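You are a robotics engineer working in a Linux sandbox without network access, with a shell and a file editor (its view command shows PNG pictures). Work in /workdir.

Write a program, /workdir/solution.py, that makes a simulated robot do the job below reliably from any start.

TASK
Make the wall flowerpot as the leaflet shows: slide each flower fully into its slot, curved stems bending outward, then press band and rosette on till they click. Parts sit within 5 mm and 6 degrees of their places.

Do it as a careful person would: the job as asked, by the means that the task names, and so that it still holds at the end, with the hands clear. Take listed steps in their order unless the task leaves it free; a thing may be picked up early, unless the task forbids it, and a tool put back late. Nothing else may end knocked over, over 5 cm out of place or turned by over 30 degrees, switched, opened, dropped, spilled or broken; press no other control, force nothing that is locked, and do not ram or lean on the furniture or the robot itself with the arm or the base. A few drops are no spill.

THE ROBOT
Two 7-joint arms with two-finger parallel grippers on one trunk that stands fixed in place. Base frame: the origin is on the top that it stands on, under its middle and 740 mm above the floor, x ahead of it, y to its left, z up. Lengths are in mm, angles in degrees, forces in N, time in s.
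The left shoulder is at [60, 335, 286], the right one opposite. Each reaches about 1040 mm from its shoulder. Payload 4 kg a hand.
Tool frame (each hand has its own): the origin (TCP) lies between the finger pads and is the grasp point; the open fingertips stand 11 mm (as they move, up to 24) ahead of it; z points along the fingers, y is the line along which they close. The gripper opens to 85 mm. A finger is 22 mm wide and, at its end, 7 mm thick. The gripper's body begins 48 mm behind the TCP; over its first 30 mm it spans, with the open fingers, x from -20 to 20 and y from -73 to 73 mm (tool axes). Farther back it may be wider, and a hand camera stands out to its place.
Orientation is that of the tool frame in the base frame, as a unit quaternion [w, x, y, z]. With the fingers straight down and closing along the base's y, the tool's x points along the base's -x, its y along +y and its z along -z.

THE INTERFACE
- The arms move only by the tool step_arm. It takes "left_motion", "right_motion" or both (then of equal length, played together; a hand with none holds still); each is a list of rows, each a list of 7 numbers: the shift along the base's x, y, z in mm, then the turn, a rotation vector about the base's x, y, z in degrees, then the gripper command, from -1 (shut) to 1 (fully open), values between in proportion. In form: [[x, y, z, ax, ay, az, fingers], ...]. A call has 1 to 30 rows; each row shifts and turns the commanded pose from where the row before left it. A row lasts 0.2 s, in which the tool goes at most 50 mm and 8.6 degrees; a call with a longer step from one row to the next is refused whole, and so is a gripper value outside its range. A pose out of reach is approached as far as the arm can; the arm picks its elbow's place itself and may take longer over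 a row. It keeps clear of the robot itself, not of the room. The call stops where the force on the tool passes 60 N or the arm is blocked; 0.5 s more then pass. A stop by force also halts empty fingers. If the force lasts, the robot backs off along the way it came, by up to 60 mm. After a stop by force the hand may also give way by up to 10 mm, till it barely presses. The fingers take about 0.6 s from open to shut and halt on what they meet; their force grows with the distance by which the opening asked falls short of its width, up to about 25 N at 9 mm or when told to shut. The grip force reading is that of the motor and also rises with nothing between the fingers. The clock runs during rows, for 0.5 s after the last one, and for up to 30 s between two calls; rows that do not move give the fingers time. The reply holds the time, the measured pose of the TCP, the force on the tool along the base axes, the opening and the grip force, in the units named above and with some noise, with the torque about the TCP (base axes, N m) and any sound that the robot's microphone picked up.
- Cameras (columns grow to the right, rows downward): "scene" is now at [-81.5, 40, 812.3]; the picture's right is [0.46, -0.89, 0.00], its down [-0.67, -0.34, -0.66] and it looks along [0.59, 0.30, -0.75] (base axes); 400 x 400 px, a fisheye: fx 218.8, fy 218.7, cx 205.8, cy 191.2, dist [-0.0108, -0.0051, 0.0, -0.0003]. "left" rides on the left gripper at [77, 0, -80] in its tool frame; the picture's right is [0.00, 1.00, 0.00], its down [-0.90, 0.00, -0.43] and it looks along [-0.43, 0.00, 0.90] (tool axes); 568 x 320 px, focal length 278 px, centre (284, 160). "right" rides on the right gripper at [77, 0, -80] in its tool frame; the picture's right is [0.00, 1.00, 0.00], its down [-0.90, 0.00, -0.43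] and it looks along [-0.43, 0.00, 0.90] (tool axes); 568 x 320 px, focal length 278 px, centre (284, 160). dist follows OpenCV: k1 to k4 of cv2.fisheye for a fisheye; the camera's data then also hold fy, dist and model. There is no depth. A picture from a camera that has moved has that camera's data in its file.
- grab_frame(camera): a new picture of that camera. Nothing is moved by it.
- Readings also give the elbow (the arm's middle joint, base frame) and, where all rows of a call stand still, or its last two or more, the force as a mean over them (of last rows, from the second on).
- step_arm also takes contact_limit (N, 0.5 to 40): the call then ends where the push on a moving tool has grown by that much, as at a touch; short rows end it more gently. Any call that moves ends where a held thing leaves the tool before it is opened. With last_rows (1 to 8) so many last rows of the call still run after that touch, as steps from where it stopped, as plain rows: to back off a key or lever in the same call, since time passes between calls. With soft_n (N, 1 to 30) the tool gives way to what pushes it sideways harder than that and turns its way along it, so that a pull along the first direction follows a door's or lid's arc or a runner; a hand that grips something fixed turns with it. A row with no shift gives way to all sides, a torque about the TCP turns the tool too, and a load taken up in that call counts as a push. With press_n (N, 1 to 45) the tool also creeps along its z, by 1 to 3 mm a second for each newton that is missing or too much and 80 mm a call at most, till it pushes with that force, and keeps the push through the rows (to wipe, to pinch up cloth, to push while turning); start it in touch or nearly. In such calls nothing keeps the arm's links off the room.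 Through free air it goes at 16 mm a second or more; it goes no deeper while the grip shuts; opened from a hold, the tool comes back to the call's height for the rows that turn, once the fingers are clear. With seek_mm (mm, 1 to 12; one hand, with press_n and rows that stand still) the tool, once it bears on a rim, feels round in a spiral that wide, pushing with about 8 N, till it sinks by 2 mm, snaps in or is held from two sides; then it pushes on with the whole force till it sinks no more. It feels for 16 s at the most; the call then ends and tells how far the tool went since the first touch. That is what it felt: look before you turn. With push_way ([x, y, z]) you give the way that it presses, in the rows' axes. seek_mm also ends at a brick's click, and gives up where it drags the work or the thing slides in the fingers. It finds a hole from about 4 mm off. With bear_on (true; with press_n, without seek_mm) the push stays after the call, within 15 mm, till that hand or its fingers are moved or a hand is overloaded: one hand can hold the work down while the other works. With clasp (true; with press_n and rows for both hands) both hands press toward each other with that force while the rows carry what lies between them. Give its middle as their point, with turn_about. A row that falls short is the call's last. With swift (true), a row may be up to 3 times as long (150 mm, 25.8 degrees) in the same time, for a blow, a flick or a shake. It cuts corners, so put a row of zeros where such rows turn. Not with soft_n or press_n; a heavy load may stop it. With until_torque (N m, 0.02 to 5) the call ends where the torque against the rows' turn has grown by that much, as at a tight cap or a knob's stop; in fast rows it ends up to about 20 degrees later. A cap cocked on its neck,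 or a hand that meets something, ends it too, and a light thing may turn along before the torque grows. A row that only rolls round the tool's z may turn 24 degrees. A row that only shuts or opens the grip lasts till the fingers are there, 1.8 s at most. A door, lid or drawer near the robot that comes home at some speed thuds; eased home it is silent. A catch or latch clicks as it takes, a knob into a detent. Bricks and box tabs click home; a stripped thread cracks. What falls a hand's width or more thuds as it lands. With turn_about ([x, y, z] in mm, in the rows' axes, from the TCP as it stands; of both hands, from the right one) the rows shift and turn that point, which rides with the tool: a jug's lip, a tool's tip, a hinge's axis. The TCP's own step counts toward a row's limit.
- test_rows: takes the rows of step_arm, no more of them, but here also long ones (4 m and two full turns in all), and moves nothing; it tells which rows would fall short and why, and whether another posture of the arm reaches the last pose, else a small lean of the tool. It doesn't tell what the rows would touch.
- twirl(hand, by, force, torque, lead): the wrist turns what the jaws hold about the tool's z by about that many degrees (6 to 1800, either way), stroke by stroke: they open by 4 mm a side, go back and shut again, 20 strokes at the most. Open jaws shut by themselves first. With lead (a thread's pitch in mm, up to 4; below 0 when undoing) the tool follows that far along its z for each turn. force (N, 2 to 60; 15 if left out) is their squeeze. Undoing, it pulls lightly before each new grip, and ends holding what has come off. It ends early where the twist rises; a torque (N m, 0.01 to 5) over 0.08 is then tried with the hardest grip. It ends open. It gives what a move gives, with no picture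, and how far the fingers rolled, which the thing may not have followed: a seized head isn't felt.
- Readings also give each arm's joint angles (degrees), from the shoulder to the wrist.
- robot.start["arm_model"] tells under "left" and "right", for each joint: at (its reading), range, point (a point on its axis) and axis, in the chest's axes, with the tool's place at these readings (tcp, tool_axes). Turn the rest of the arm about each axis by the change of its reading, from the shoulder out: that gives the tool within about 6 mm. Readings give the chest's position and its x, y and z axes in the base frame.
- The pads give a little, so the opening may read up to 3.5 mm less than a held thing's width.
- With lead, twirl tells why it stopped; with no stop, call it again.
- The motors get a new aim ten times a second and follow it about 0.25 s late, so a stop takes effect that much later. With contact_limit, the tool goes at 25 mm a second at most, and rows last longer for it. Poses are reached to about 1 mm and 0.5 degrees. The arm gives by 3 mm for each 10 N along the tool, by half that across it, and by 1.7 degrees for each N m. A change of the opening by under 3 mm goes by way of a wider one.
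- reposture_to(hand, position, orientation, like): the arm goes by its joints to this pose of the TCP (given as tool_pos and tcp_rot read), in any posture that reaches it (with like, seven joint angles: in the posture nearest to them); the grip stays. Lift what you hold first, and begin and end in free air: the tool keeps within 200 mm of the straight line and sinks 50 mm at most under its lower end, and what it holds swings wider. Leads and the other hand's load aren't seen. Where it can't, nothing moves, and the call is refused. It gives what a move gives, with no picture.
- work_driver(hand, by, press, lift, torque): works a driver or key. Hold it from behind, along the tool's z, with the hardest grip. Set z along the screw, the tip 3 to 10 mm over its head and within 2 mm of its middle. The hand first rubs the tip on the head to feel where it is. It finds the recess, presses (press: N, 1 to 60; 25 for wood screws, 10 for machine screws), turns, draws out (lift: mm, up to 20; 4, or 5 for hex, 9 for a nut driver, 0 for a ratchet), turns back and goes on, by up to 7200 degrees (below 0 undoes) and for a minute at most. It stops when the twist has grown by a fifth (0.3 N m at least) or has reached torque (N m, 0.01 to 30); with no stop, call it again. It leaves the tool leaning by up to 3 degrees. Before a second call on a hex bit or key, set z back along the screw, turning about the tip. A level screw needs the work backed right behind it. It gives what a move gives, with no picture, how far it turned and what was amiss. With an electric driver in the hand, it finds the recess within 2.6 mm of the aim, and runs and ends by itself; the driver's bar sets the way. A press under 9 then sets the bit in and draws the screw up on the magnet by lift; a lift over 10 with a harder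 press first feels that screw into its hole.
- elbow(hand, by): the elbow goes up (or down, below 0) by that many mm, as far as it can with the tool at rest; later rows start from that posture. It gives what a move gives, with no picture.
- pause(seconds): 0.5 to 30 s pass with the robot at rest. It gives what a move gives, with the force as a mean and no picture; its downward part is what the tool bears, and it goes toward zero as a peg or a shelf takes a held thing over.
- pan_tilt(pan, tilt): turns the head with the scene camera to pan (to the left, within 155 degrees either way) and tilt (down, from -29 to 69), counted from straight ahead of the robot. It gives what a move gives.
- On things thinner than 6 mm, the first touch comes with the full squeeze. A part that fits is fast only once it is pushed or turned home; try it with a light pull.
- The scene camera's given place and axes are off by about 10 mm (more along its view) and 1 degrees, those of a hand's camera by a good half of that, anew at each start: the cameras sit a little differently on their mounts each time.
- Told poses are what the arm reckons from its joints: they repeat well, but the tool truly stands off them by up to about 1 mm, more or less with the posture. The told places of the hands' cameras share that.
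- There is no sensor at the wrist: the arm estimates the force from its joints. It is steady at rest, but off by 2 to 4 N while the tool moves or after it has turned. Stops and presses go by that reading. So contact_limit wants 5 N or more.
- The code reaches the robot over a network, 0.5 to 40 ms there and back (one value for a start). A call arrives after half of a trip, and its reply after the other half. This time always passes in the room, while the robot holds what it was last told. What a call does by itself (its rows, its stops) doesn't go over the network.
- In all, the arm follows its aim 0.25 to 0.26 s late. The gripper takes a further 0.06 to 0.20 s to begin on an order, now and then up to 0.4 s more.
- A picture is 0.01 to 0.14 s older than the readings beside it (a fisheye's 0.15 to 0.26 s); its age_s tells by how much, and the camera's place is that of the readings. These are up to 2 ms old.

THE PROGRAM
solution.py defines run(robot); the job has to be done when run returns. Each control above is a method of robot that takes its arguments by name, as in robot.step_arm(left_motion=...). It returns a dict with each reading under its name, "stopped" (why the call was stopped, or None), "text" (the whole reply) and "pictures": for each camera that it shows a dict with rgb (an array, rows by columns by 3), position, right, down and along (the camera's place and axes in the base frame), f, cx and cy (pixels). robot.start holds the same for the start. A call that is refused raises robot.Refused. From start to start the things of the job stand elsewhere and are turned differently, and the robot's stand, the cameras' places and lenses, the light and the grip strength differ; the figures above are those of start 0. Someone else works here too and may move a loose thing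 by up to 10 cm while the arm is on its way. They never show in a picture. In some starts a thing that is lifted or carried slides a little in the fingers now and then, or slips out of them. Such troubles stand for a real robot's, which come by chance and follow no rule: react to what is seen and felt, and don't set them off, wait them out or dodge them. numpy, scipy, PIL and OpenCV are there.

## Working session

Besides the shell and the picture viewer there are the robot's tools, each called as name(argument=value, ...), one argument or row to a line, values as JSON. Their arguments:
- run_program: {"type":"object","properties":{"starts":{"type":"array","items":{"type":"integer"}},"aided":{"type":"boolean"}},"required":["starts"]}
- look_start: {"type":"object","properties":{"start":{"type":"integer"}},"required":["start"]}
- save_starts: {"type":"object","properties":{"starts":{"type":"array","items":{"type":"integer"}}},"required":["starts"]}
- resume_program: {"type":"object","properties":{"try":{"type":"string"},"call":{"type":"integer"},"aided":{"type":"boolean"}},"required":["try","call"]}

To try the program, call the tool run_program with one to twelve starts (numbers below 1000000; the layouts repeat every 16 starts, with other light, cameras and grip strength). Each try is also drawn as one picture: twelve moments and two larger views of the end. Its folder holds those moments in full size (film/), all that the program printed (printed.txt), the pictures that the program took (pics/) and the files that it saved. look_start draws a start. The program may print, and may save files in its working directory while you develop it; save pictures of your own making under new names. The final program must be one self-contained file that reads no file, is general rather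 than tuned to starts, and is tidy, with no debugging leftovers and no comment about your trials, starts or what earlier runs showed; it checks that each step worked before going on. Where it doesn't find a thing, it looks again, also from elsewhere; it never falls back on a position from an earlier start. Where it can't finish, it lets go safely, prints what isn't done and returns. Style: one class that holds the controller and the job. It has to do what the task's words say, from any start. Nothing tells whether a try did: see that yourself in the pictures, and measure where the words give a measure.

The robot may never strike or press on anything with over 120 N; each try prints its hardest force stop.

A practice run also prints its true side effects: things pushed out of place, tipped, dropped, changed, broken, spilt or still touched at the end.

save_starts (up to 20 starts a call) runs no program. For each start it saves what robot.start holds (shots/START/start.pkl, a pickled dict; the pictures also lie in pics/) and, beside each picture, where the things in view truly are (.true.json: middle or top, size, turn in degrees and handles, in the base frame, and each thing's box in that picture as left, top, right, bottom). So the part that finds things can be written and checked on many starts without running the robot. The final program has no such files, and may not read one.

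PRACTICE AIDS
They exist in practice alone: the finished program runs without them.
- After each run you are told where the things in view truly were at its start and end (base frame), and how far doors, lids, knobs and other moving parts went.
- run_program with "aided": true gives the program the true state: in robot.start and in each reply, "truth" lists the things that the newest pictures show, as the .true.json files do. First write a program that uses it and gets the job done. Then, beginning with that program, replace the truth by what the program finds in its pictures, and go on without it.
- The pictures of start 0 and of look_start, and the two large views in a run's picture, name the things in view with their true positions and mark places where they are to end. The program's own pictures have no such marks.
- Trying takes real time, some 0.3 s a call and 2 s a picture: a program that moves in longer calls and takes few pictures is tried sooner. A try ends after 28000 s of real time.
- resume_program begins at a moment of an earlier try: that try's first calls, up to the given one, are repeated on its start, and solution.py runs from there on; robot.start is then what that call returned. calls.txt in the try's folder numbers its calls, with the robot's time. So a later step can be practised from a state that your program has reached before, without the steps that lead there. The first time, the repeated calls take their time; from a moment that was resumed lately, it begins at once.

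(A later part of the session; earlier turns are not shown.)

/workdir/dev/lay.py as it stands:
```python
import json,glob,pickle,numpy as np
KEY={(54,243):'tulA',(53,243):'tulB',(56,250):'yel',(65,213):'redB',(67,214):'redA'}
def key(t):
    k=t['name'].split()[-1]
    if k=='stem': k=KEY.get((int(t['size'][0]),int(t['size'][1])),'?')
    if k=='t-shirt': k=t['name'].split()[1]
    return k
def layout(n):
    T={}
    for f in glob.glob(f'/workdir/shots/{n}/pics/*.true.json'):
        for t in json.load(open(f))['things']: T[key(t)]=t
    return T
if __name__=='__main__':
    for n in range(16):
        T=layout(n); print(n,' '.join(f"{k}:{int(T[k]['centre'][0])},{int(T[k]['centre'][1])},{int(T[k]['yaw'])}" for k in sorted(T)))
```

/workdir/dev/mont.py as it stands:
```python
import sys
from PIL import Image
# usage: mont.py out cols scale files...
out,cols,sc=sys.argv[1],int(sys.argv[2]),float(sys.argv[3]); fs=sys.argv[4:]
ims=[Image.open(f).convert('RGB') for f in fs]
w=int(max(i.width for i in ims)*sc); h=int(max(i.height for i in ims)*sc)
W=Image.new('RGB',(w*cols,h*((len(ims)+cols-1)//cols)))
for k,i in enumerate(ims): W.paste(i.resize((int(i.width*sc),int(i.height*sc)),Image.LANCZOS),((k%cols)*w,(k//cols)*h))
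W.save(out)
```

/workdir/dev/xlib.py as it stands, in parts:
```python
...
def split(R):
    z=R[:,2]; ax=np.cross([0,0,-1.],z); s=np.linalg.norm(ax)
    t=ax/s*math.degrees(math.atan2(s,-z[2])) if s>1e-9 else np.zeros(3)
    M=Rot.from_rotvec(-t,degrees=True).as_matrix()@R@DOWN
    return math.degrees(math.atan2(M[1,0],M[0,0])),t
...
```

```bash
cd /workdir && cat src/d_plan.py
```

```text
# ---------------------------------------------------------------- grips

LIFT, HOVER, LEAF_AT, STROKE = 65, 60, 100, 35
# By the slot's angle: place, heading and width of a flower where the fingers take it. It is carried by its throat,
# far enough from the leaf for a finger not to get wedged there if the flower slides.
NECKS = {0: (149, 0, 0, 12), 16: (136, 2.6, 4.6, 12), 32: (144.5, 9.5, 23, 24)}
THROATS = {0: (158, 0, 0, 15), 16: (145.5, 3.85, 7, 15), 32: (151.9, 12.6, 23, 28.5)}


def grip(x, y, heading, lean, width, opening, floor=0):
    """A grip in a part's frame: the fingertips come down around (x, y), to 3 mm above the floor."""
    stance = np.array([x, y, heading, floor + 3 + 11 * abs(np.sin(np.radians(lean))), lean])
    stance[[0, 1, 3]] -= fingertips(width) * tool_axes(stance)[:, 2]
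    corners = lattice((-12, 0, 12), np.outer((1, -1), opening / 2 + np.array([0, 7, 14])).ravel())
    return {"stance": stance, "width": width, "opening": opening, "at": x,
            "footprint": placed(corners, (x, y, heading))}


def shank_grips(name, leans):
    """Grips just short of the leaf; a positive lean tips the wrist toward the flower's head."""
    return [grip((84 if SLOTS[name] == 0 else 77) - 0.25 * max(lean, 0), 0, heading, lean * sign, 12, 26)
            for lean in leans for heading, sign in ((0, 1), (180, -1))]


def neck_grips(name, leans, places=NECKS):
    """Grips between leaf and head, near the point where the flower balances."""
    x, y, bend, width = places[abs(SLOTS[name])]
    side = np.sign(SLOTS[name])
    return [grip(x - 0.12 * lean, y * side, bend * side + heading, lean * sign, width, width + 12)
            for lean in leans for heading, sign in ((0, 1), (180, -1))]


def touch(name, heading, lean):
    """The stance in a part's frame in which the lower edge of the shut fingertips bears on the middle of its top."""
    middle = (18, 0) if name == "pot" else PARTS[name]["anchor"]
    tips = placed([(-11 * np.sign(lean) * np.cos(np.radians(lean)), 0)], (*middle, heading))[0]
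    return grip(*tips, heading, lean, 0, 0, PARTS[name]["top"] - 3)["stance"]


GRIPS = {name: neck_grips(name, (0, 20, -20), THROATS) for name in SLOTS}
NECK_GRIPS = {name: neck_grips(name, (0, 20, -20)) for name in SLOTS}
SHANK_GRIPS = {name: shank_grips(name, (0, 20, -20)) for name in SLOTS}
GRIPS["pot"] = [grip(*CENTRE_PEG[:2], heading, lean, 6, 30, PLATE - 1.5)
                for lean in (0, 12, -12) for heading in range(0, 360, 45)]
GRIPS["band"] = [grip(-3, 0, heading, lean, 27, 44) for lean in (0, 20, -20) for heading in (90, -90)]
GRIPS["rosette"] = [grip(0, 0, heading, lean, 39, 56) for lean in (0, 20, -20) for heading in range(18, 360, 36)]
HOLDS = np.array([grip(-38, 0, way + heading, lean * sign, 0, 0, PLATE - 3)["stance"] for lean in (20, 35)
                  for way in (180, 140, 220, 100, 260) for heading, sign in ((0, 1), (180, -1))])
DRAGS = {name: np.array([touch(name, heading, lean) for lean in (20, -20, 35, 45) for heading in range(0, 360, 15)])
         for name in PARTS}


# ---------------------------------------------------------------- the table

CELL, CORNER, CELLS = 10, np.array([-200, -900]), (90, 220)
LEVELS = np.arange(0, 301, 30)


def cell_of(points):
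    index = np.rint((points[..., :2] - CORNER) / CELL).astype(int)
    return np.clip(index[..., 0], 0, CELLS[0] - 1), np.clip(index[..., 1], 0, CELLS[1] - 1)


def chart_table(views, poses):
    """The table's front edge, and at each level the distance to what stands there besides the parts.

    Nothing reaches up to a point through which some view sees the bare table. The chart also holds where the
    parts lie, the stances that the arms turn out not to reach, and the leeway by which a plan may cut its margins.
    """
    cells = lattice(*map(np.arange, CELLS)) * CELL + CORNER
    bodies = np.vstack([placed(PARTS[name]["body"], pose) for name, pose in poses.items()])
    clear = np.zeros((len(LEVELS), len(cells)), bool)
    for view in views:
        bare = (view["label"] == TABLE).astype(np.uint8)
        for height in (0, 15, 30):
            for u, v in project(view, np.c_[bodies, np.full(len(bodies), height)]):
                cv2.circle(bare, (round(u), round(v)), 7, 1, -1)
        bare = cv2.morphologyEx(cv2.medianBlur(bare, 7), cv2.MORPH_OPEN, np.ones((11, 11), np.uint8))
        for k, level in enumerate(LEVELS):
            clear[k] |= label_at({"label": bare}, project(view, np.c_[cells, np.full(len(cells), level)])) == 1
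    clear, (x, y) = np.logical_or.accumulate(clear).reshape(-1, *CELLS), cells.T.reshape(2, *CELLS)
    among = (y[0] > bodies[:, 1].min()) & (y[0] < bodies[:, 1].max())
    edge = np.percentile(np.where(ndimage.binary_opening(clear[0], np.ones((9, 1))), x, 0).max(0)[among], 30)
    end = bodies[:, 1].max() + 10
    clear |= (x >= edge - CELL) | ((y > end) & (x > 100))
    for cx, cy, radius in COLUMNS:
        clear &= np.hypot(x - cx, y - cy) > radius
    return {"edge": edge, "end": end, "poses": poses, "barred": {hand: [] for hand in SIDE}, "leeway": 0,
            "room": np.array([ndimage.distance_transform_edt(level) * CELL - CELL / 2 for level in clear])}


def room(table, points, height=0):
    """How far points at a height are from what stands on the table."""
    level = np.clip(height / LEVELS[1], 0, len(LEVELS) - 1).astype(int)
    return table["room"][(level, *cell_of(points))] + 0.9 * table["leeway"]


def support(table, name, poses):
    """How far a part's weight bears inside the table's front edge and its end."""
    points = placed([BALANCE[name]] if name in SLOTS else 0.8 * PARTS[name]["body"][::4], poses)
    return ((table["edge"], table["end"]) - points).min((-1, -2))


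def fits_on_table(table, name, poses):
    body = placed(PARTS[name]["body"][::4], poses)
    return ((support(table, name, poses) > 18 - table["leeway"] / 2) & (room(table, body).min(-1) > 15)
            & (body[..., 1].max(-1) < table["end"] + table["leeway"]))


def attainable(table, hand, stances):
    """Which stances the arm can take, clear of the room and of the other arm at rest."""
    stances, leeway = np.asarray(stances, float), table["leeway"]
    fine = np.array(posture(hand, stances, leeway)[1])
    for barred in table["barred"][hand]:
        fine &= (np.abs(wrap(stances - barred, np.array([1e4, 1e4, 360, 1e4, 360]))) > (20, 20, 12, 20, 4)).any(-1)
    if fine.any():
        balls = arm_balls(hand, stances[fine])
        body = balls[:, 1:len(HAND_BALLS)]
        other = arm_balls(OTHER_HAND[hand], rest(OTHER_HAND[hand]))
        to_columns = np.linalg.norm(balls[:, :len(HAND_BALLS), None, :2] - COLUMNS[:, :2], axis=-1)
        fine[fine] = (((room(table, body, body[..., 2] - 0.7 * body[..., 3]) - body[..., 3]).min(-1) > 5)
                      & (to_columns - HAND_BALLS[:, 3:] > KEEP_OUT - leeway / 2).all((-1, -2))
                      & (gap_between(balls, other) > 18 - leeway))
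    return fine


def can_grip(table, hand, grip, poses):
    stances = stance_at(poses, grip["stance"])
    fine = attainable(table, hand, stances) & (room(table, placed(grip["footprint"], poses)).min(-1) > 0)
    fine[fine] = attainable(table, hand, aloft(stances[fine]))
    return fine


# ---------------------------------------------------------------- planning

def work_zone(pot, name):
    """The points of the table that the step with this part needs for itself."""
    if name not in SLOTS:
        return placed(1.03 * PARTS["pot"]["body"], pot)
    shape = np.vstack([PARTS[name]["body"][::2], GRIPS[name][0]["footprint"], shank_grips(name, [0])[0]["footprint"]])
    radii = np.linspace(SEATED, mouth_radius(name, 6) + 10, 6)
    return np.concatenate([placed(shape, in_lane(pot, name, radius)) for radius in radii], -2)


def body_of(name):
    return PARTS[name]["body"]


def with_finger_room(name):
    """The points of a part, and those beside it where the fingers come down."""
    return np.vstack([PARTS[name]["body"], GRIPS[name][0]["footprint"]])


def in_the_way(points, poses, margin, shape=body_of):
    tree = cKDTree(points)
    return [name for name, pose in poses.items() if tree.query(placed(shape(name), pose))[0].min() < margin]


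def lane_view(pot, name, heading):
    """Stances from which both the pot and the flower in its lane are seen."""
    middle = in_lane(pot, name, 185)
    return viewpoints(middle, [heading], (15, 5, 25, -5), 300)


def plan_slide(table, pot, name, held=True):
    """The best way to slide a flower in while the other hand holds the pot down (or else rests), or None."""
    holds, best = stance_at(pot, HOLDS), None
    ends = np.array([lane_start(pot, name), in_lane(pot, name, SEATED)])
    for hand, holder in OTHER_HAND.items():
        reached = attainable(table, holder, np.array([holds, aloft(holds)])).all(0)
        usable = holds[reached] if held else rest(holder)[None]
        if not len(usable):
            continue
        holder_balls = arm_balls(holder, usable)
        for shank, neck in zip(shank_grips(name, (0, 15)), neck_grips(name, (0, 15))):
            if not (can_grip(table, hand, shank, ends).all() and can_grip(table, hand, neck, ends[1:]).all()):
                continue
            stances = np.vstack([stance_at(ends, shank["stance"]), stance_at(ends[1:], neck["stance"])])
            views = lane_view(pot, name, stances[0, 2])
            views = views[attainable(table, hand, views)]
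            if not len(views) or np.ptp(posture(hand, stances)[0][:, 6]) > 90:
                continue
            balls = arm_balls(hand, np.vstack([stances, raised(stances, HOVER)]))
            gaps = gap_between(balls[:, None], holder_balls).min(0)
            view_gaps = gap_between(arm_balls(hand, views)[:, None],
                                    np.concatenate([holder_balls, arm_balls(holder, aloft(usable))], 1))
            gaps = np.minimum(gaps, view_gaps.max(0))
            askew = np.abs(np.sin(np.radians(usable[:, 2] - pot[2])))
            merits = np.minimum(gaps, 45) - 0.5 * abs(shank["stance"][4]) - (0.2 + 0.3 * askew) * np.abs(usable[:, 4])
            k = merits.argmax()
            if gaps[k] > 18 - table["leeway"] and (best is None or merits[k] > best["merit"]):
                best = {"hand": hand, "shank": shank, "neck": neck, "merit": merits[k],
                        "hold": HOLDS[reached][k] if held else None,
                        "view": views[(view_gaps[:, k] >= min(gaps[k], 30)).argmax()]}
    return best


def grips_at(table, name, pose, grips=GRIPS):
    """The ways to grip a part at a pose, the plainest first: (hand, grip)."""
    return [(hand, grip) for grip in grips.get(name, ()) for hand in SIDE if can_grip(table, hand, grip, pose[None])[0]]


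def choose_site(table):
    """Where to build: room for all flowers, work for both hands, and few parts to move away."""
    poses = table["poses"]
    sites = np.vstack([poses["pot"], lattice(np.arange(40, table["edge"], 15), np.arange(-400, table["end"], 20),
                                             np.arange(-180, 180, 7.5))])
    sites = sites[fits_on_table(table, "pot", sites)]
    for name in SLOTS:
        sites = sites[fits_on_table(table, name, lane_start(sites, name))]
        sites = sites[fits_on_table(table, name, in_lane(sites, name, SEATED))]
    for name in SLOTS:
        sites = sites[np.any([np.any([posture(hand, stance_at(in_lane(sites, name, 110), shank["stance"]))[1]
                                      for shank in shank_grips(name, (0, 15))], 0)
                              & np.any([posture(holder, stance_at(sites, hold))[1] for hold in HOLDS], 0)
                              for hand, holder in OTHER_HAND.items()], 0)]
    slack = np.min([np.minimum(support(table, name, lane_start(sites, name)),
                               room(table, placed(PARTS[name]["body"][::4], lane_start(sites, name))).min(-1))
                    for name in SLOTS], 0)
    order, costs = list(PARTS), -np.minimum(slack, 50) / 20
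    for k, name in enumerate(order[1:], 1):
        others = cKDTree(placed(PARTS[name]["body"], poses[name]))
        zone = np.vstack([work_zone((0, 0, 0), step)[::9] for step in order[:k]])
        costs += others.query(placed(zone, sites), distance_upper_bound=20)[0].min(-1) < 20
    found = []
    for k in np.argsort(costs):
        if len(found) >= 6 or (found and costs[k] > min(found)[0] + 0.5):
            break
        merits = []
        for name in reversed(SLOTS):
            plan = plan_slide(table, sites[k], name)
            if plan is None:
                break
            merits.append(plan["merit"])
        else:
            if all(grips_at(table, name, set_down_at(sites[k], name)) for name in PARTS):
                found.append((costs[k] + (41 - min(merits)) / 20, k))
    return sites[min(found)[1]] if found else None


def between(start, end, share):
    """Stances on the straight way from one to another, turning the short way round."""
    change = end - start
    change[..., 2] = wrap(change[..., 2])
    return start[..., None, :] + share[:, None] * change[..., None, :]


def plan_way(table, hand, name, grip, start, goal):
    """Stances through which a lifted part stays over the table and clear of what stands on it, or None.

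    The head of a flower held by its shank may trail on the table, and so has to go round the other parts.
    """
    trails, body = name in SLOTS and grip["at"] < LEAF_AT, PARTS[name]["body"][::4]
    others = cKDTree(np.vstack([placed(PARTS[n]["body"], pose) for n, pose in table["poses"].items() if n != name]))
    first, last = raised(stance_at([start, goal], grip["stance"]), LIFT)
    grid = lattice(np.arange(100, table["edge"], 35), np.arange(-400, table["end"], 50), np.arange(-180, 180, 30))
    stops = np.vstack([first, np.c_[grid, np.tile(first[3:], (len(grid), 1))]])
    stops = stops[posture(hand, stops, table["leeway"])[1] | (np.arange(len(stops)) == 0)]
    lengths = sum(np.hypot(*(stops - end)[:, :2].T) + np.abs(wrap((stops - end)[:, 2])) for end in (first, last))
    lengths[0] = 0
    in_hand = relative(grip["stance"], (0, 0, 0))
    for batch in np.split(stops[np.argsort(lengths)], (1, 30, 100, 200, 400, 700))[:-1]:
        share = np.linspace(0, 1, 16)
        ways = np.concatenate([between(first, batch, share), between(batch, last, share)], 1)
        loads = compose(ways[..., :3], in_hand)
        slack = np.minimum(room(table, placed(body, loads), 0 if trails else LIFT).min(-1), support(table, name, loads))
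        fine = ((slack >= np.minimum(15, slack[:, [0, -1]].min(-1, keepdims=True) - 1)).all(-1)
                & (np.abs(np.diff(posture(hand, ways)[0][..., 6])) < 60).all(-1))
        if trails:
            fine &= (others.query(placed(body[body[:, 0] > LEAF_AT], loads[:, 1:]))[0] > 12).all((-1, -2))
        fine[fine] = attainable(table, hand, ways[fine]).all(-1)
        if fine.any():
            return np.array([first, batch[fine.argmax()], last])
    return None


def grips_for(table, name, grips):
    """The ways to pick a part up where it lies, or None: (hand, grip, parts under the fingers)."""
    others = dict(table["poses"])
    pose = others.pop(name)
    ways = [(hand, grip, in_the_way(placed(grip["footprint"], pose), others, 5))
            for hand, grip in grips_at(table, name, pose, grips)]
    return sorted(ways, key=lambda way: len(way[2])) or None


def plan_carry(table, name, start, goal, ways):
    """How to take a part to a goal in one go, or None."""
    for hand, grip, *_ in ways:
        if can_grip(table, hand, grip, goal[None])[0]:
            way = plan_way(table, hand, name, grip, start, goal)
            if way is not None:
                return {"hand": hand, "grip": grip, "goal": goal, "way": way}
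    return None


def plan_parking(table, name, reserved, final, ways):
    """How to put a part down at a free spot from which it can later be taken to its final pose, or None."""
    poses, taken = table["poses"], np.zeros(CELLS, bool)
    for points in reserved + [placed(PARTS[n]["body"], pose) for n, pose in poses.items() if n != name]:
        taken[cell_of(points)] = True
    free = ndimage.distance_transform_edt(~ndimage.binary_closing(taken)) * CELL
    turns = [0] if name == "rosette" else np.arange(-180, 180, 15)
    spots = lattice(np.arange(20, table["edge"] + 20, 20), np.arange(-500, table["end"], 20),
                    poses[name][2] + np.array(turns))
    spots = spots[fits_on_table(table, name, spots) & (support(table, name, spots) > 35)]
    slack = free[cell_of(placed(with_finger_room(name), spots))].min(-1)
    costs = (np.hypot(*(spots - poses[name])[:, :2].T) + np.abs(wrap(spots[:, 2] - poses[name][2]))
             - 12 * np.minimum(slack, 40))
    spots = spots[slack >= 20][np.argsort(costs[slack >= 20])]
    onward = grips_at(table, name, final)
    for batch in np.split(spots, range(200, len(spots), 200)) if ways and onward else ():
        for options in (ways, onward):
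            batch = batch[np.any([can_grip(table, *option[:2], batch) for option in options], 0)]
        for spot in batch[:40:5]:
            if plan_carry(table, name, spot, final, [way for way in onward if can_grip(table, *way, spot[None])[0]]):
                plan = plan_carry(table, name, poses[name], spot, ways)
                if plan:
                    return plan
    return None


def plan_drag(table, name):
    """How to draw a part along the table toward where more grips reach it, by fingertips pressed on it, or None.

    The fingertips creep ahead on the part, so a stroke is short and begins behind its middle.
    """
    pose, body = table["poses"][name], PARTS[name]["body"][::2]
    others = cKDTree(np.vstack([placed(PARTS[n]["body"], p) for n, p in table["poses"].items() if n != name]))
    ways = between(pose, pose + lattice(np.arange(-120, 121, 15), np.arange(-120, 121, 15), [0]), np.linspace(0, 1, 9))
    slack = np.minimum(others.query(placed(body, ways))[0], room(table, placed(body, ways))).min(-1)
    ends = ways[(slack >= np.minimum(12, slack[:, :1] - 1)).all(-1) & (slack[:, -1] > 12), -1]
    ends = np.vstack([pose, ends[fits_on_table(table, name, ends)]])
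    reach = np.sum([can_grip(table, hand, grip, ends) for grip in GRIPS[name] for hand in SIDE], 0)
    order = np.argsort(np.hypot(*(ends - pose)[:, :2].T) - 240 * reach / max(reach.max(), 1))
    for end, hand in product(ends[order[reach[order] > reach[0]][:20]], SIDE):
        goal = pose + STROKE * unit(end - pose)
        holds = DRAGS[name] - np.r_[0.2 * relative(pose, goal), 0, 0]
        stances = np.array([stance_at(pose, holds), stance_at(goal, holds)])
        fine = (attainable(table, hand, np.vstack([stances, aloft(stances)])).all(0)
                & (np.ptp(posture(hand, stances)[0][..., 6], axis=0) < 90))
        if fine.any():
            return {"hand": hand, "hold": holds[fine.argmax()], "goal": goal}
    return None
```

```bash
cd /workdir && python dev/off.py 055_start242 80 128 && cd runs/055_start242/pics && python /workdir/dev/mont.py /workdir/dev/m242.png 2 1.2 106_left.png 109_left.png 111_left.png 113_left.png 117_right.png 119_right.png
```

```text
{'left': array([0., 0., 0., 0., 0., 0.]), 'right': array([ 0.69, -4.79, 13.67,  0.06, -0.37,  0.96])}
80 r [168. 195. -15. 178.  15.] la[429.6 348.7 175.3] 0.76/0.5 lt[419.4 -67.7 178. ] 0.61/0.3 p[158.3 199.8 -15.2] 0.99/1.0 rt[ 395.5  439.2 -172.6] 0.65/0.6 r[78.9 60.9 11.9] 1.00/1.0
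84 l [ 229.  548. -171.  196.    0.]
86 l [ 171.  542. -171.   90.  -20.]
106 l [365. 142. -15. 178.  15.]
109 l [310. 157. 165. 229.   5.]
111 l [284. 163. 165. 219. -15.]
113 l [166. 139. -85. 287.  30.]
117 r [ 167.  197. -175.  238.   15.] b[-30.5 183.3   3.5] 0.51/0.6 la[430.3 347.8 174.9] 0.78/0.6 lt[421.8 -95.5 172.6] 0.61/0.6 p[158.5 199.8 -15.3] 0.94/1.0 ra[ 356.3  -22.1 -172.1] 0.85/1.0 rt[398.  416.6 175.9] 0.84/0.9 r[79.3 60.7 13.9] 0.92/0.8
119 r [354. 143. 165. 177.  15.] la[390.6 136.6 163.7] 0.36/0.9 lt[422.5 -85.6 178.8] 0.71/0.7 ya[217.7 185.1 -15.4] 0.95/1.0
123 l [310. 157. 165. 229.   5.]
125 l [284. 162. 165. 218. -15.]
128 l [166. 139. -85. 288.  30.]
```

View /workdir/dev/m242.png

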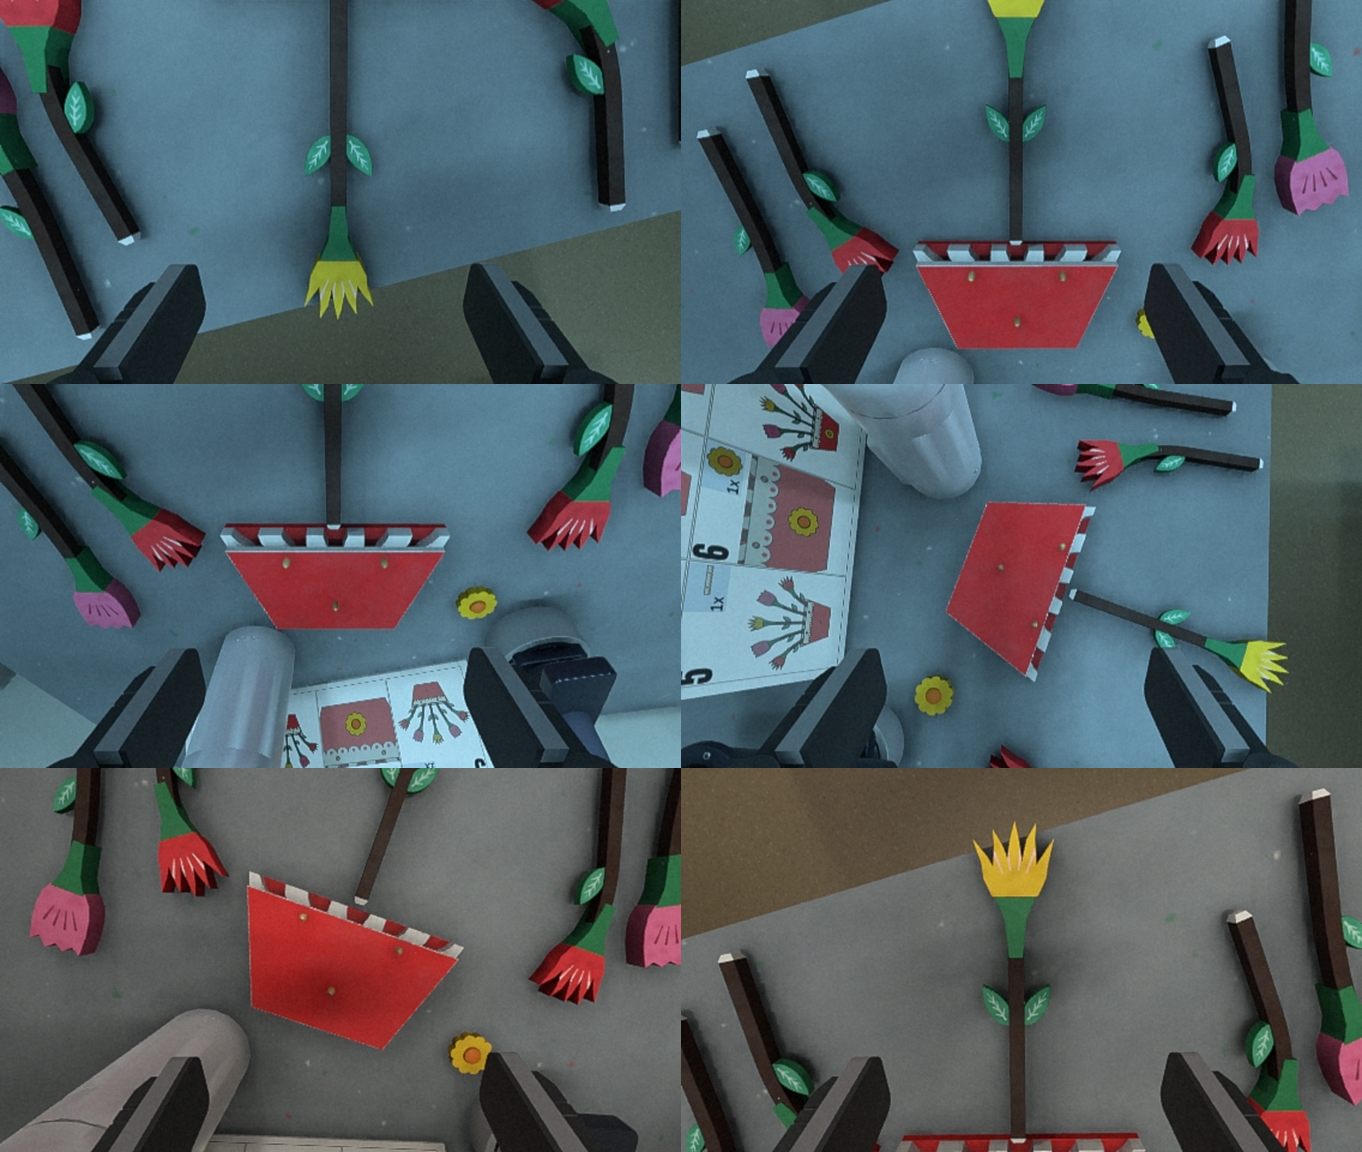

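```bash
cd /workdir && sed -n 285,350p src/e_job.py; cat src/c_arms.py
```

```text
        """Measures the pot and all that rides on it, as the mean of views from different sides."""
        pot, riders = self.poses["pot"], self.riders()
        pots, places = [], {name: [] for name in riders}
        for hand, turn in product(self.hands(), (0, 180, 90, -90)):
            if len(pots) >= 2 and all(places.values()):
                break
            stances = viewpoints(in_lane(pot, "yellow aster", 160), pot[2] + turn + np.array([0, 20, -20]),
                                 (15, 0, 30), 330)
            stances = stances[attainable(self.table, hand, stances)]
            if len(stances):
                self.retire(OTHER_HAND[hand])
                view = self.look_from(hand, stances[0])
                if not self.sight(view, "pot"):
                    continue
                pots.append(self.poses["pot"])
                for name in riders:
                    if self.sight(view, name):
                        places[name].append(relative(self.poses["pot"], self.poses[name]))
        if pots:
            self.record("pot", mean_pose(pots))
        for name in filter(places.get, riders):
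            self.poses[name] = compose(self.poses["pot"], mean_pose(places[name]))
        self.doubtful |= {name for name in riders if not places[name]} if pots else {"pot"}
        self.reviewed = bool(pots)

    # ------------------------------------------------------------ handling

    def holds(self, hand, grip):
        return abs(self.state[hand + "_opening"] - grip["width"]) < 4.5

    def is_pinching(self, hand):
        """Whether the fingers are shut on anything at all."""
        return self.fingers[hand] == -1 and self.state[hand + "_opening"] > 2

    def take(self, hand, name, grip):
        """From above the part, closes the fingers on it where it lies; for a stray, at one of two depths in turn."""
        pose = self.poses[name]
        self.doubtful.add(name)
        self.swing(hand, raised(stance_at(pose, grip["stance"]), HOVER + self.level(name)))
        if not (self.sight(self.look(hand), name) and near(self.poses[name], pose, 15, 10)):
            raise InterruptedError(f"the {name} is no longer where it was")
        stance = raised(stance_at(self.poses[name], grip["stance"]), self.level(name))
        self.set_fingers(hand, grip["opening"])
        self.move(hand, raised(stance, 26))
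        self.load = {"hand": hand, "name": name, "grip": grip, "in_hand": relative(grip["stance"], (0, 0, 0))}
        self.move(hand, raised(stance, -min(self.level(name), PROPPED) * (self.misses[name] % 2)), contact_limit=8)
        if self.stance[hand][3] > stance[3] + 4 and name not in self.strays:
            raise InterruptedError(f"the fingers came down on something at the {name}")
        self.set_fingers(hand, 0)
        self.check_load("is not between the fingers")

    def check_load(self, trouble="has slipped out of the fingers"):
        if not self.holds(self.load["hand"], self.load["grip"]):
            raise InterruptedError(f"the {self.load['name']} {trouble}")

    def release(self):
        hand, grip = self.load["hand"], self.load["grip"]
        self.load = None
        self.set_fingers(hand, max(grip["opening"], self.state[hand + "_opening"] + 10 * self.is_pinching(hand)))
        self.rise(hand)
        self.set_fingers(hand, 85)

    def let_go(self):
        """Sets down what is still held, and takes both hands clear of the parts."""
        if self.load:
            self.misses[self.load["name"]] += 1


# ---------------------------------------------------------------- the arms
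# A stance of a hand is (x, y, heading, z, lean) of its TCP. The fingers close across the heading,
# the camera sits behind them, and a positive lean tips the wrist toward the heading.

SIDE = {"left": 1, "right": -1}
OTHER_HAND = {"left": "right", "right": "left"}
UPPER_ARM, FOREARM, WRIST_TO_TCP = 420.8, 314.3, 309.5
AIRWAY = 150
HAND_BALLS = np.array([(0, 0, 0, 20), (0, 40, -30, 22), (0, -40, -30, 22), (0, 48, -65, 26), (0, -48, -65, 26),
                       (0, 0, -70, 32), (80, 0, -88, 32), (45, 0, -115, 30), (0, 0, -120, 44), (0, 0, -180, 48),
                       (0, 0, -245, 52), (0, 0, -310, 55)], float)
LINK_BALLS = 14
COLUMNS = np.array([(60, 335, 50), (60, -335, 50), (0, 0, 55)], float)
KEEP_OUT = np.array([69, 69, 48])
COLUMN_BALLS = np.array([(x, y, z, radius) for x, y, radius in COLUMNS for z in range(20, 290, 40)])


def shoulder(hand):
    return np.array([60, 335 * SIDE[hand], 286.0])


def position(stances):
    return np.asarray(stances, float)[..., [0, 1, 3]]


def tool_axes(stances):
    heading, lean = np.radians(np.asarray(stances, float)[..., 2]), np.radians(np.asarray(stances, float)[..., 4])
    y = np.stack([-np.sin(heading), np.cos(heading), 0 * lean], -1)
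    z = -np.stack([np.sin(lean) * np.cos(heading), np.sin(lean) * np.sin(heading), np.cos(lean)], -1)
    return np.stack([np.cross(y, z), y, z], -1)


def stance_of(tcp, axes):
    heading = np.arctan2(-axes[0, 1], axes[1, 1])
    lean = np.arctan2(-axes[:2, 2] @ (np.cos(heading), np.sin(heading)), -axes[2, 2])
    return np.array([tcp[0], tcp[1], np.degrees(heading), tcp[2], np.degrees(lean)])


def stance_at(pose, local):
    """Stances given in the frame of a part, in the base frame; either argument may be an array."""
    pose, local = np.asarray(pose, float), np.asarray(local, float)
    place = placed(local.reshape(-1, 5)[:, :2], pose).reshape(pose.shape[:-1] + local.shape[:-1] + (2,))
    return np.stack(np.broadcast_arrays(place[..., 0], place[..., 1], wrap(pose[..., 2] + local[..., 2]),
                                        local[..., 3], local[..., 4]), -1)


def raised(stances, by):
    return stances + np.array([0, 0, 0, by, 0])


def aloft(stances):
    """The stances at a height from which a long swing, on which the hand may sink, passes over all things."""
    return np.maximum(stances, (-np.inf, -np.inf, -np.inf, AIRWAY, -np.inf))


def turn_between(a, b, axis):
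    return np.degrees(np.arctan2((np.cross(a, b) * axis).sum(-1), (a * b).sum(-1)))


def posture(hand, stances, leeway=0):
    """Joint angles that keep arm and tool in one plane, whether they are well in range, and the elbow's place."""
    axes = tool_axes(stances)
    wrist = position(stances) - WRIST_TO_TCP * axes[..., 2] - shoulder(hand)
    span = np.linalg.norm(wrist, axis=-1, keepdims=True)
    hinge = unit(np.cross(wrist, axes[..., 2]))
    cos = np.clip((UPPER_ARM ** 2 + span ** 2 - FOREARM ** 2) / (2 * UPPER_ARM * span), -1, 1)
    upper = (cos * wrist + np.sqrt(1 - cos ** 2) * np.cross(wrist, hinge)) / span
    fore = unit(wrist - UPPER_ARM * upper)
    forward = np.sign((upper * wrist)[..., :2].sum(-1))
    azimuth = np.arctan2(forward * upper[..., 1], forward * upper[..., 0])
    level = np.stack([-np.sin(azimuth), np.cos(azimuth), 0 * azimuth], -1)
    side = SIDE[hand]
    joints = np.stack([-side * np.degrees(azimuth), forward * np.degrees(np.arccos(upper[..., 2])),
                       side * turn_between(level, hinge, upper), turn_between(upper, fore, hinge), 0 * azimuth,
                       turn_between(fore, axes[..., 2], hinge),
                       side * turn_between(hinge, -axes[..., 1], axes[..., 2])], -1)
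    across = -side * wrist[..., 1] / abs(shoulder(hand)[1])
    before_mast = shoulder(hand)[0] + wrist[..., 0] / np.maximum(across, 1)
    fine = ((span[..., 0] > 258 - leeway) & (span[..., 0] < 715 + leeway)
            & ((across < 1) | (before_mast > 62 - 7 * leeway))
            & (np.hypot(wrist[..., 0], wrist[..., 1]) > 230 - 2 * leeway)
            & (np.abs(joints[..., [0, 5, 6]]) - leeway / 3 < (150, 112, 165)).all(-1))
    return joints, fine, shoulder(hand) + UPPER_ARM * upper


def arm_balls(hand, stances):
    """Balls (centre, radius) that cover the hand, and then the forearm and the upper arm."""
    in_hand = position(stances)[..., None, :] + HAND_BALLS[:, :3] @ np.swapaxes(tool_axes(stances), -1, -2)
    elbow = posture(hand, stances)[2][..., None, :]
    share = np.linspace(0, 1, LINK_BALLS // 2)[:, None]
    centres = np.concatenate([in_hand, elbow + share * (in_hand[..., -1:, :] - elbow),
                              elbow + share * (shoulder(hand) - elbow)], -2)
    radii = np.r_[HAND_BALLS[:, 3], np.full(LINK_BALLS, 56)]
    return np.concatenate([centres, np.broadcast_to(radii[:, None], centres.shape[:-1] + (1,))], -1)


def gap_between(balls, others):
    apart = np.linalg.norm(balls[..., :, None, :3] - others[..., None, :, :3], axis=-1)
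    return (apart - balls[..., :, None, 3] - others[..., None, :, 3]).min((-1, -2))


def rest(hand):
    """Where a hand waits, off to its own side."""
    return np.array([290, 690 * SIDE[hand], 180 + 57 * SIDE[hand], 300, 0.0])


def viewpoints(point, headings, leans, height=260):
    """Stances from which the camera, at a height above a point on the table, has it mid-picture."""
    heading, lean = lattice(headings, leans).T
    cos, sin = np.cos(np.radians(lean)), np.sin(np.radians(lean))
    ahead = 77 * cos - 80 * sin - height * np.tan(np.radians(25.5 - lean))
    return np.c_[point[0] + ahead * np.cos(np.radians(heading)), point[1] + ahead * np.sin(np.radians(heading)),
                 heading, height + 15 - 77 * sin - 80 * cos, lean]


def ring_of_views(hand, sightings):
    """Stances that show one of the sighted parts from several sides, and so how the camera sits on its mount."""
    other, rings = arm_balls(OTHER_HAND[hand], rest(OTHER_HAND[hand])), []
    for _, name, fit in sightings:
        ring = viewpoints(placed([PARTS[name]["body"].mean(0)], fit["pose"])[0], np.arange(0, 360, 15), [15], 280)
        joints, fine, _ = posture(hand, ring)
        fine &= (ring[:, 0] > 150) & (gap_between(arm_balls(hand, ring), other) > 30)
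        if name not in ON_PEGS and fine.sum() > 3:
            rings.append((fine.sum() + 2 * (name == "pot"), ring[fine][np.argsort(joints[fine, 6])]))
    if not rings:
        return []
    ring = max(rings, key=lambda entry: entry[0])[1]
    return ring[np.linspace(1, len(ring) - 2, 4).round().astype(int)]
```

```bash
cd /workdir && cat dev/t.py; ls shots | wc -l; ls runs | wc -l; cat > dev/cast.py <<'EOF'
import glob,os,re,numpy as np,cv2,collections,json
from PIL import Image
from scipy import ndimage
def mode(rgb):
    rgb=cv2.GaussianBlur(rgb.astype(np.float32),(0,0),0.7)
    log=np.log(rgb+6); a,b,l=log[...,0]-log[...,1],log[...,2]-log[...,1],log[...,1]
    ok=l>3.7
    H,xe,ye=np.histogram2d(a[ok],b[ok],bins=100,range=[(-1,1),(-1,1)])
    H=ndimage.gaussian_filter(H,1.5); i,j=np.unravel_index(H.argmax(),H.shape)
    a0,b0=xe[i]+.01,ye[j]+.01; g=ok&(np.hypot(a-a0,b-b0)<.08)
    return np.median(a[g]),np.median(b[g]),np.median(l[g]),g.mean()
seen={}
for d in sorted(glob.glob('runs/*_start*')):
    s=int(d.split('start')[1]); n=len(glob.glob(d+'/pics/*.png'))
    if n>20 and (s not in seen or n>seen[s][0]): seen[s]=(n,d)
rows=[]
for s,(n,d) in sorted(seen.items()):
    for h in ('left','right'):
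        fs=sorted(glob.glob(d+f'/pics/*_{h}.png'))[1:]; fs=fs[::max(1,len(fs)//12)]
        if len(fs)<3: continue
        M=np.array([mode(np.array(Image.open(f).convert('RGB'))) for f in fs]); m=np.median(M,0)
        rows.append((s,h,*m,*np.percentile(np.abs(M-m),80,axis=0)[:3],np.abs(M-m)[:,:2].max(),d))
import pickle; pickle.dump(rows,open('dev/cast.pkl','wb'))
A=np.array([r[2:10] for r in rows]); print(len(A)); print('pcts',np.percentile(A,[0,2,10,50,90,98,100],axis=0).round(2),sep='\n')
for r in sorted(rows,key=lambda r:-max(abs(r[2]-.02)/.13,abs(r[3]+.08)/.11))[:12]: print(r[0],r[1],np.round(r[2:10],2),r[10])
print('dark'); 
for r in sorted(rows,key=lambda r:r[4])[:4]+sorted(rows,key=lambda r:r[4])[-4:]: print(r[0],r[1],np.round(r[2:10],2),r[10])
EOF
python dev/cast.py; nproc
```

```text
import sys,glob,pickle,time,os,types
sys.path.insert(0,'/workdir/dev')
for f in sorted(glob.glob('/workdir/src/[a-d]_*.py')): exec(compile(open(f).read(),f,'exec'))
np.set_printoptions(suppress=True,linewidth=200,precision=2)
NAME={'yel':'yellow aster','tulA':'left tulip','tulB':'right tulip','redB':'left aster','redA':'right aster','flowerpot':'pot','band':'band','rosette':'rosette'}
TIPB={'yel':(0,-125),'redB':(26.5,-106.5),'redA':(-27.5,-107),'tulA':(19.3,-121.5),'tulB':(-19.1,-121.5),'band':(0,3)}
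from lay import key as tkey
def true_poses(things):
    out={}
    for t in things or []:
        k=tkey(t)
        if k in NAME: out[NAME[k]]=compose((*t['centre'][:2],t['yaw']),(*TIPB.get(k,(0,0)),90))
    return out
def q2R(q): return Rotation.from_quat([*q[1:],q[0]]).as_matrix()
def loadv(f,mount=None,hand=None):
    d=pickle.load(open(f,'rb'))
    if 'shot' in d: shot=d['shot']
    else:
        s=d['state']; p=d['pic']; h=hand or min(('left','right'),key=lambda h:np.linalg.norm(np.subtract(s[h+'_tool_pos'],p['position'])))
        B=[COLUMN_BALLS]+[np.c_[np.linspace(shoulder(k),s[k+'_elbow'],7),np.full(7,56)] for k in SIDE]
        shot=dict(hand=h,picture=p,tool=(np.array(s[h+'_tool_pos']),q2R(s[h+'_tcp_rot'])),opening=s[h+'_opening'],robot=np.vstack(B))
    if mount is None: mount=d.get('mount',np.zeros(6))
    if isinstance(mount,dict): mount=mount[shot['hand']]
    v=make_view(shot,mount); v['truth']=true_poses(d.get('truth')); v['d']=d; return v
PAL=np.array([(0,0,90),(120,120,120),(255,0,0),(255,100,200),(255,230,0),(255,130,0),(0,200,0),(130,70,20),(255,255,255),(0,0,0),(0,90,90)],np.uint8)
def draw(v,fits={},lab=True,s=1):
    im=(255*(v['rgb']/255)**.7).astype(np.uint8); im=cv2.resize(im,None,fx=s,fy=s,interpolation=cv2.INTER_CUBIC)
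    hid=cv2.resize((v['label']==HIDDEN).astype(np.uint8),None,fx=s,fy=s,interpolation=0); im[cv2.morphologyEx(hid,cv2.MORPH_GRADIENT,np.ones((2,2)))>0]=(0,160,160)
    for n,f in fits.items():
        e=f['edges']; err=edge_errors(v,e,f['pose'])[0] if len(e) else []
        for (x,y),r in zip((e[:,:2]+.5)*s,err): cv2.circle(im,(int(x),int(y)),0 if s<2 else 1,(0,255,255) if abs(r)<.7 else (255,0,255),-1)
        x,y=project(v,np.r_[f['pose'][:2],15])*s
        cv2.putText(im,f"{n[:7]} {f['score']:.2f}",(int(np.clip(x,0,480*s)),int(np.clip(y,10,315*s))),0,.4,(255,255,0))
    return np.hstack([im,cv2.resize(PAL[v['label']],None,fx=s,fy=s,interpolation=0)]) if lab else im
def sheet(ims,cols,out='/tmp/m.png'):
    ims=list(ims); ims+=[ims[0]*0]*(-len(ims)%cols)
    cv2.imwrite(out,np.vstack([np.hstack(ims[i:i+cols]) for i in range(0,len(ims),cols)])[:,:,::-1])
COL={RED:(220,0,0),PINK:(255,100,200),YELLOW:(220,190,0),WHITE:(0,150,255)}
def plot(table,poses,site=None,s=.3,txt='',extra=()):
    h=(table['room']<0).sum(0); im=np.stack([np.where(h>0,200-h*12,255)]*3,-1).astype(np.uint8)
    im=cv2.resize(im,None,fx=10*s,fy=10*s,interpolation=0); P=lambda p:(int((p[1]-CORNER[1]+5)*s),int((p[0]-CORNER[0]+5)*s))
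    cv2.line(im,P((table['edge'],-900)),P((table['edge'],table['end'])),(0,0,0))
    if site is not None:
        for n in ('pot',*SLOTS):
            for p in work_zone(site,n): cv2.circle(im,P(p),0,(120,220,120),-1)
    for n,q in poses.items():
        for p in placed(PARTS[n]['body'],q): cv2.circle(im,P(p),0,COL[PARTS[n]['colour']],-1)
    for p in extra: cv2.circle(im,P(p),1,(0,0,255),-1)
    im=np.ascontiguousarray(im[int(60*s):int(720*s),int(350*s):int(2020*s)][::-1,::-1]); cv2.putText(im,txt,(3,12),0,.4,(0,0,200)); im[-1]=0; im[:,-1]=0; return im
16
181
200
pcts
[[-0.34 -0.16  4.35  0.48  0.    0.    0.06  0.  ]
 [-0.06 -0.14  4.37  0.51  0.    0.    0.06  0.  ]
 [-0.03 -0.11  4.46  0.54  0.    0.    0.08  0.  ]
 [ 0.02 -0.07  4.61  0.6   0.    0.    0.12  0.01]
 [ 0.07 -0.02  4.79  0.66  0.    0.    0.16  0.01]
 [ 0.09  0.01  4.89  0.68  0.01  0.01  0.22  0.02]
 [ 0.14  0.14  5.01  0.72  0.01  0.01  0.27  0.22]]
242 left [-0.34  0.14  4.78  0.59  0.    0.    0.07  0.01] runs/055_start242
24 left [ 0.14 -0.16  4.6   0.67  0.    0.    0.1   0.  ] runs/030_start24
221 right [-0.1  -0.02  4.64  0.58  0.    0.    0.11  0.  ] runs/046_start221
225 left [-0.01  0.02  4.63  0.57  0.    0.    0.13  0.01] runs/049_start225
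17 left [-0.06  0.02  4.68  0.57  0.    0.    0.08  0.  ] runs/030_start17
23 right [-0.    0.02  4.48  0.55  0.    0.    0.11  0.  ] runs/028_start23
213 left [-0.07  0.01  4.47  0.64  0.    0.    0.14  0.  ] runs/046_start213
202 right [-0.05  0.01  4.59  0.64  0.    0.    0.13  0.02] runs/045_start202
17 right [-0.05  0.01  4.84  0.56  0.    0.    0.16  0.01] runs/030_start17
206 left [-0.02 -0.01  4.57  0.55  0.    0.    0.13  0.  ] runs/045_start206
206 right [-0.   -0.01  4.56  0.6   0.01  0.01  0.14  0.01] runs/045_start206
116 right [ 0.   -0.01  4.62  0.64  0.    0.    0.14  0.  ] runs/037_start116
dark
21 left [ 0.   -0.03  4.35  0.57  0.    0.    0.13  0.01] runs/032_start21
101 left [ 0.02 -0.07  4.36  0.55  0.    0.    0.19  0.01] runs/036_start101
16 right [ 0.07 -0.05  4.36  0.58  0.    0.    0.21  0.  ] runs/028_start16
107 left [ 0.03 -0.07  4.37  0.54  0.    0.    0.13  0.01] runs/037_start107
29 left [ 0.02 -0.09  4.9   0.56  0.01  0.    0.13  0.01] runs/030_start29
201 left [ 0.04 -0.1   4.9   0.63  0.    0.    0.16  0.01] runs/045_start201
212 right [ 0.06 -0.1   4.92  0.67  0.    0.    0.11  0.  ] runs/046_start212
212 left [ 0.06 -0.09  5.01  0.58  0.    0.    0.14  0.01] runs/046_start212
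2
```

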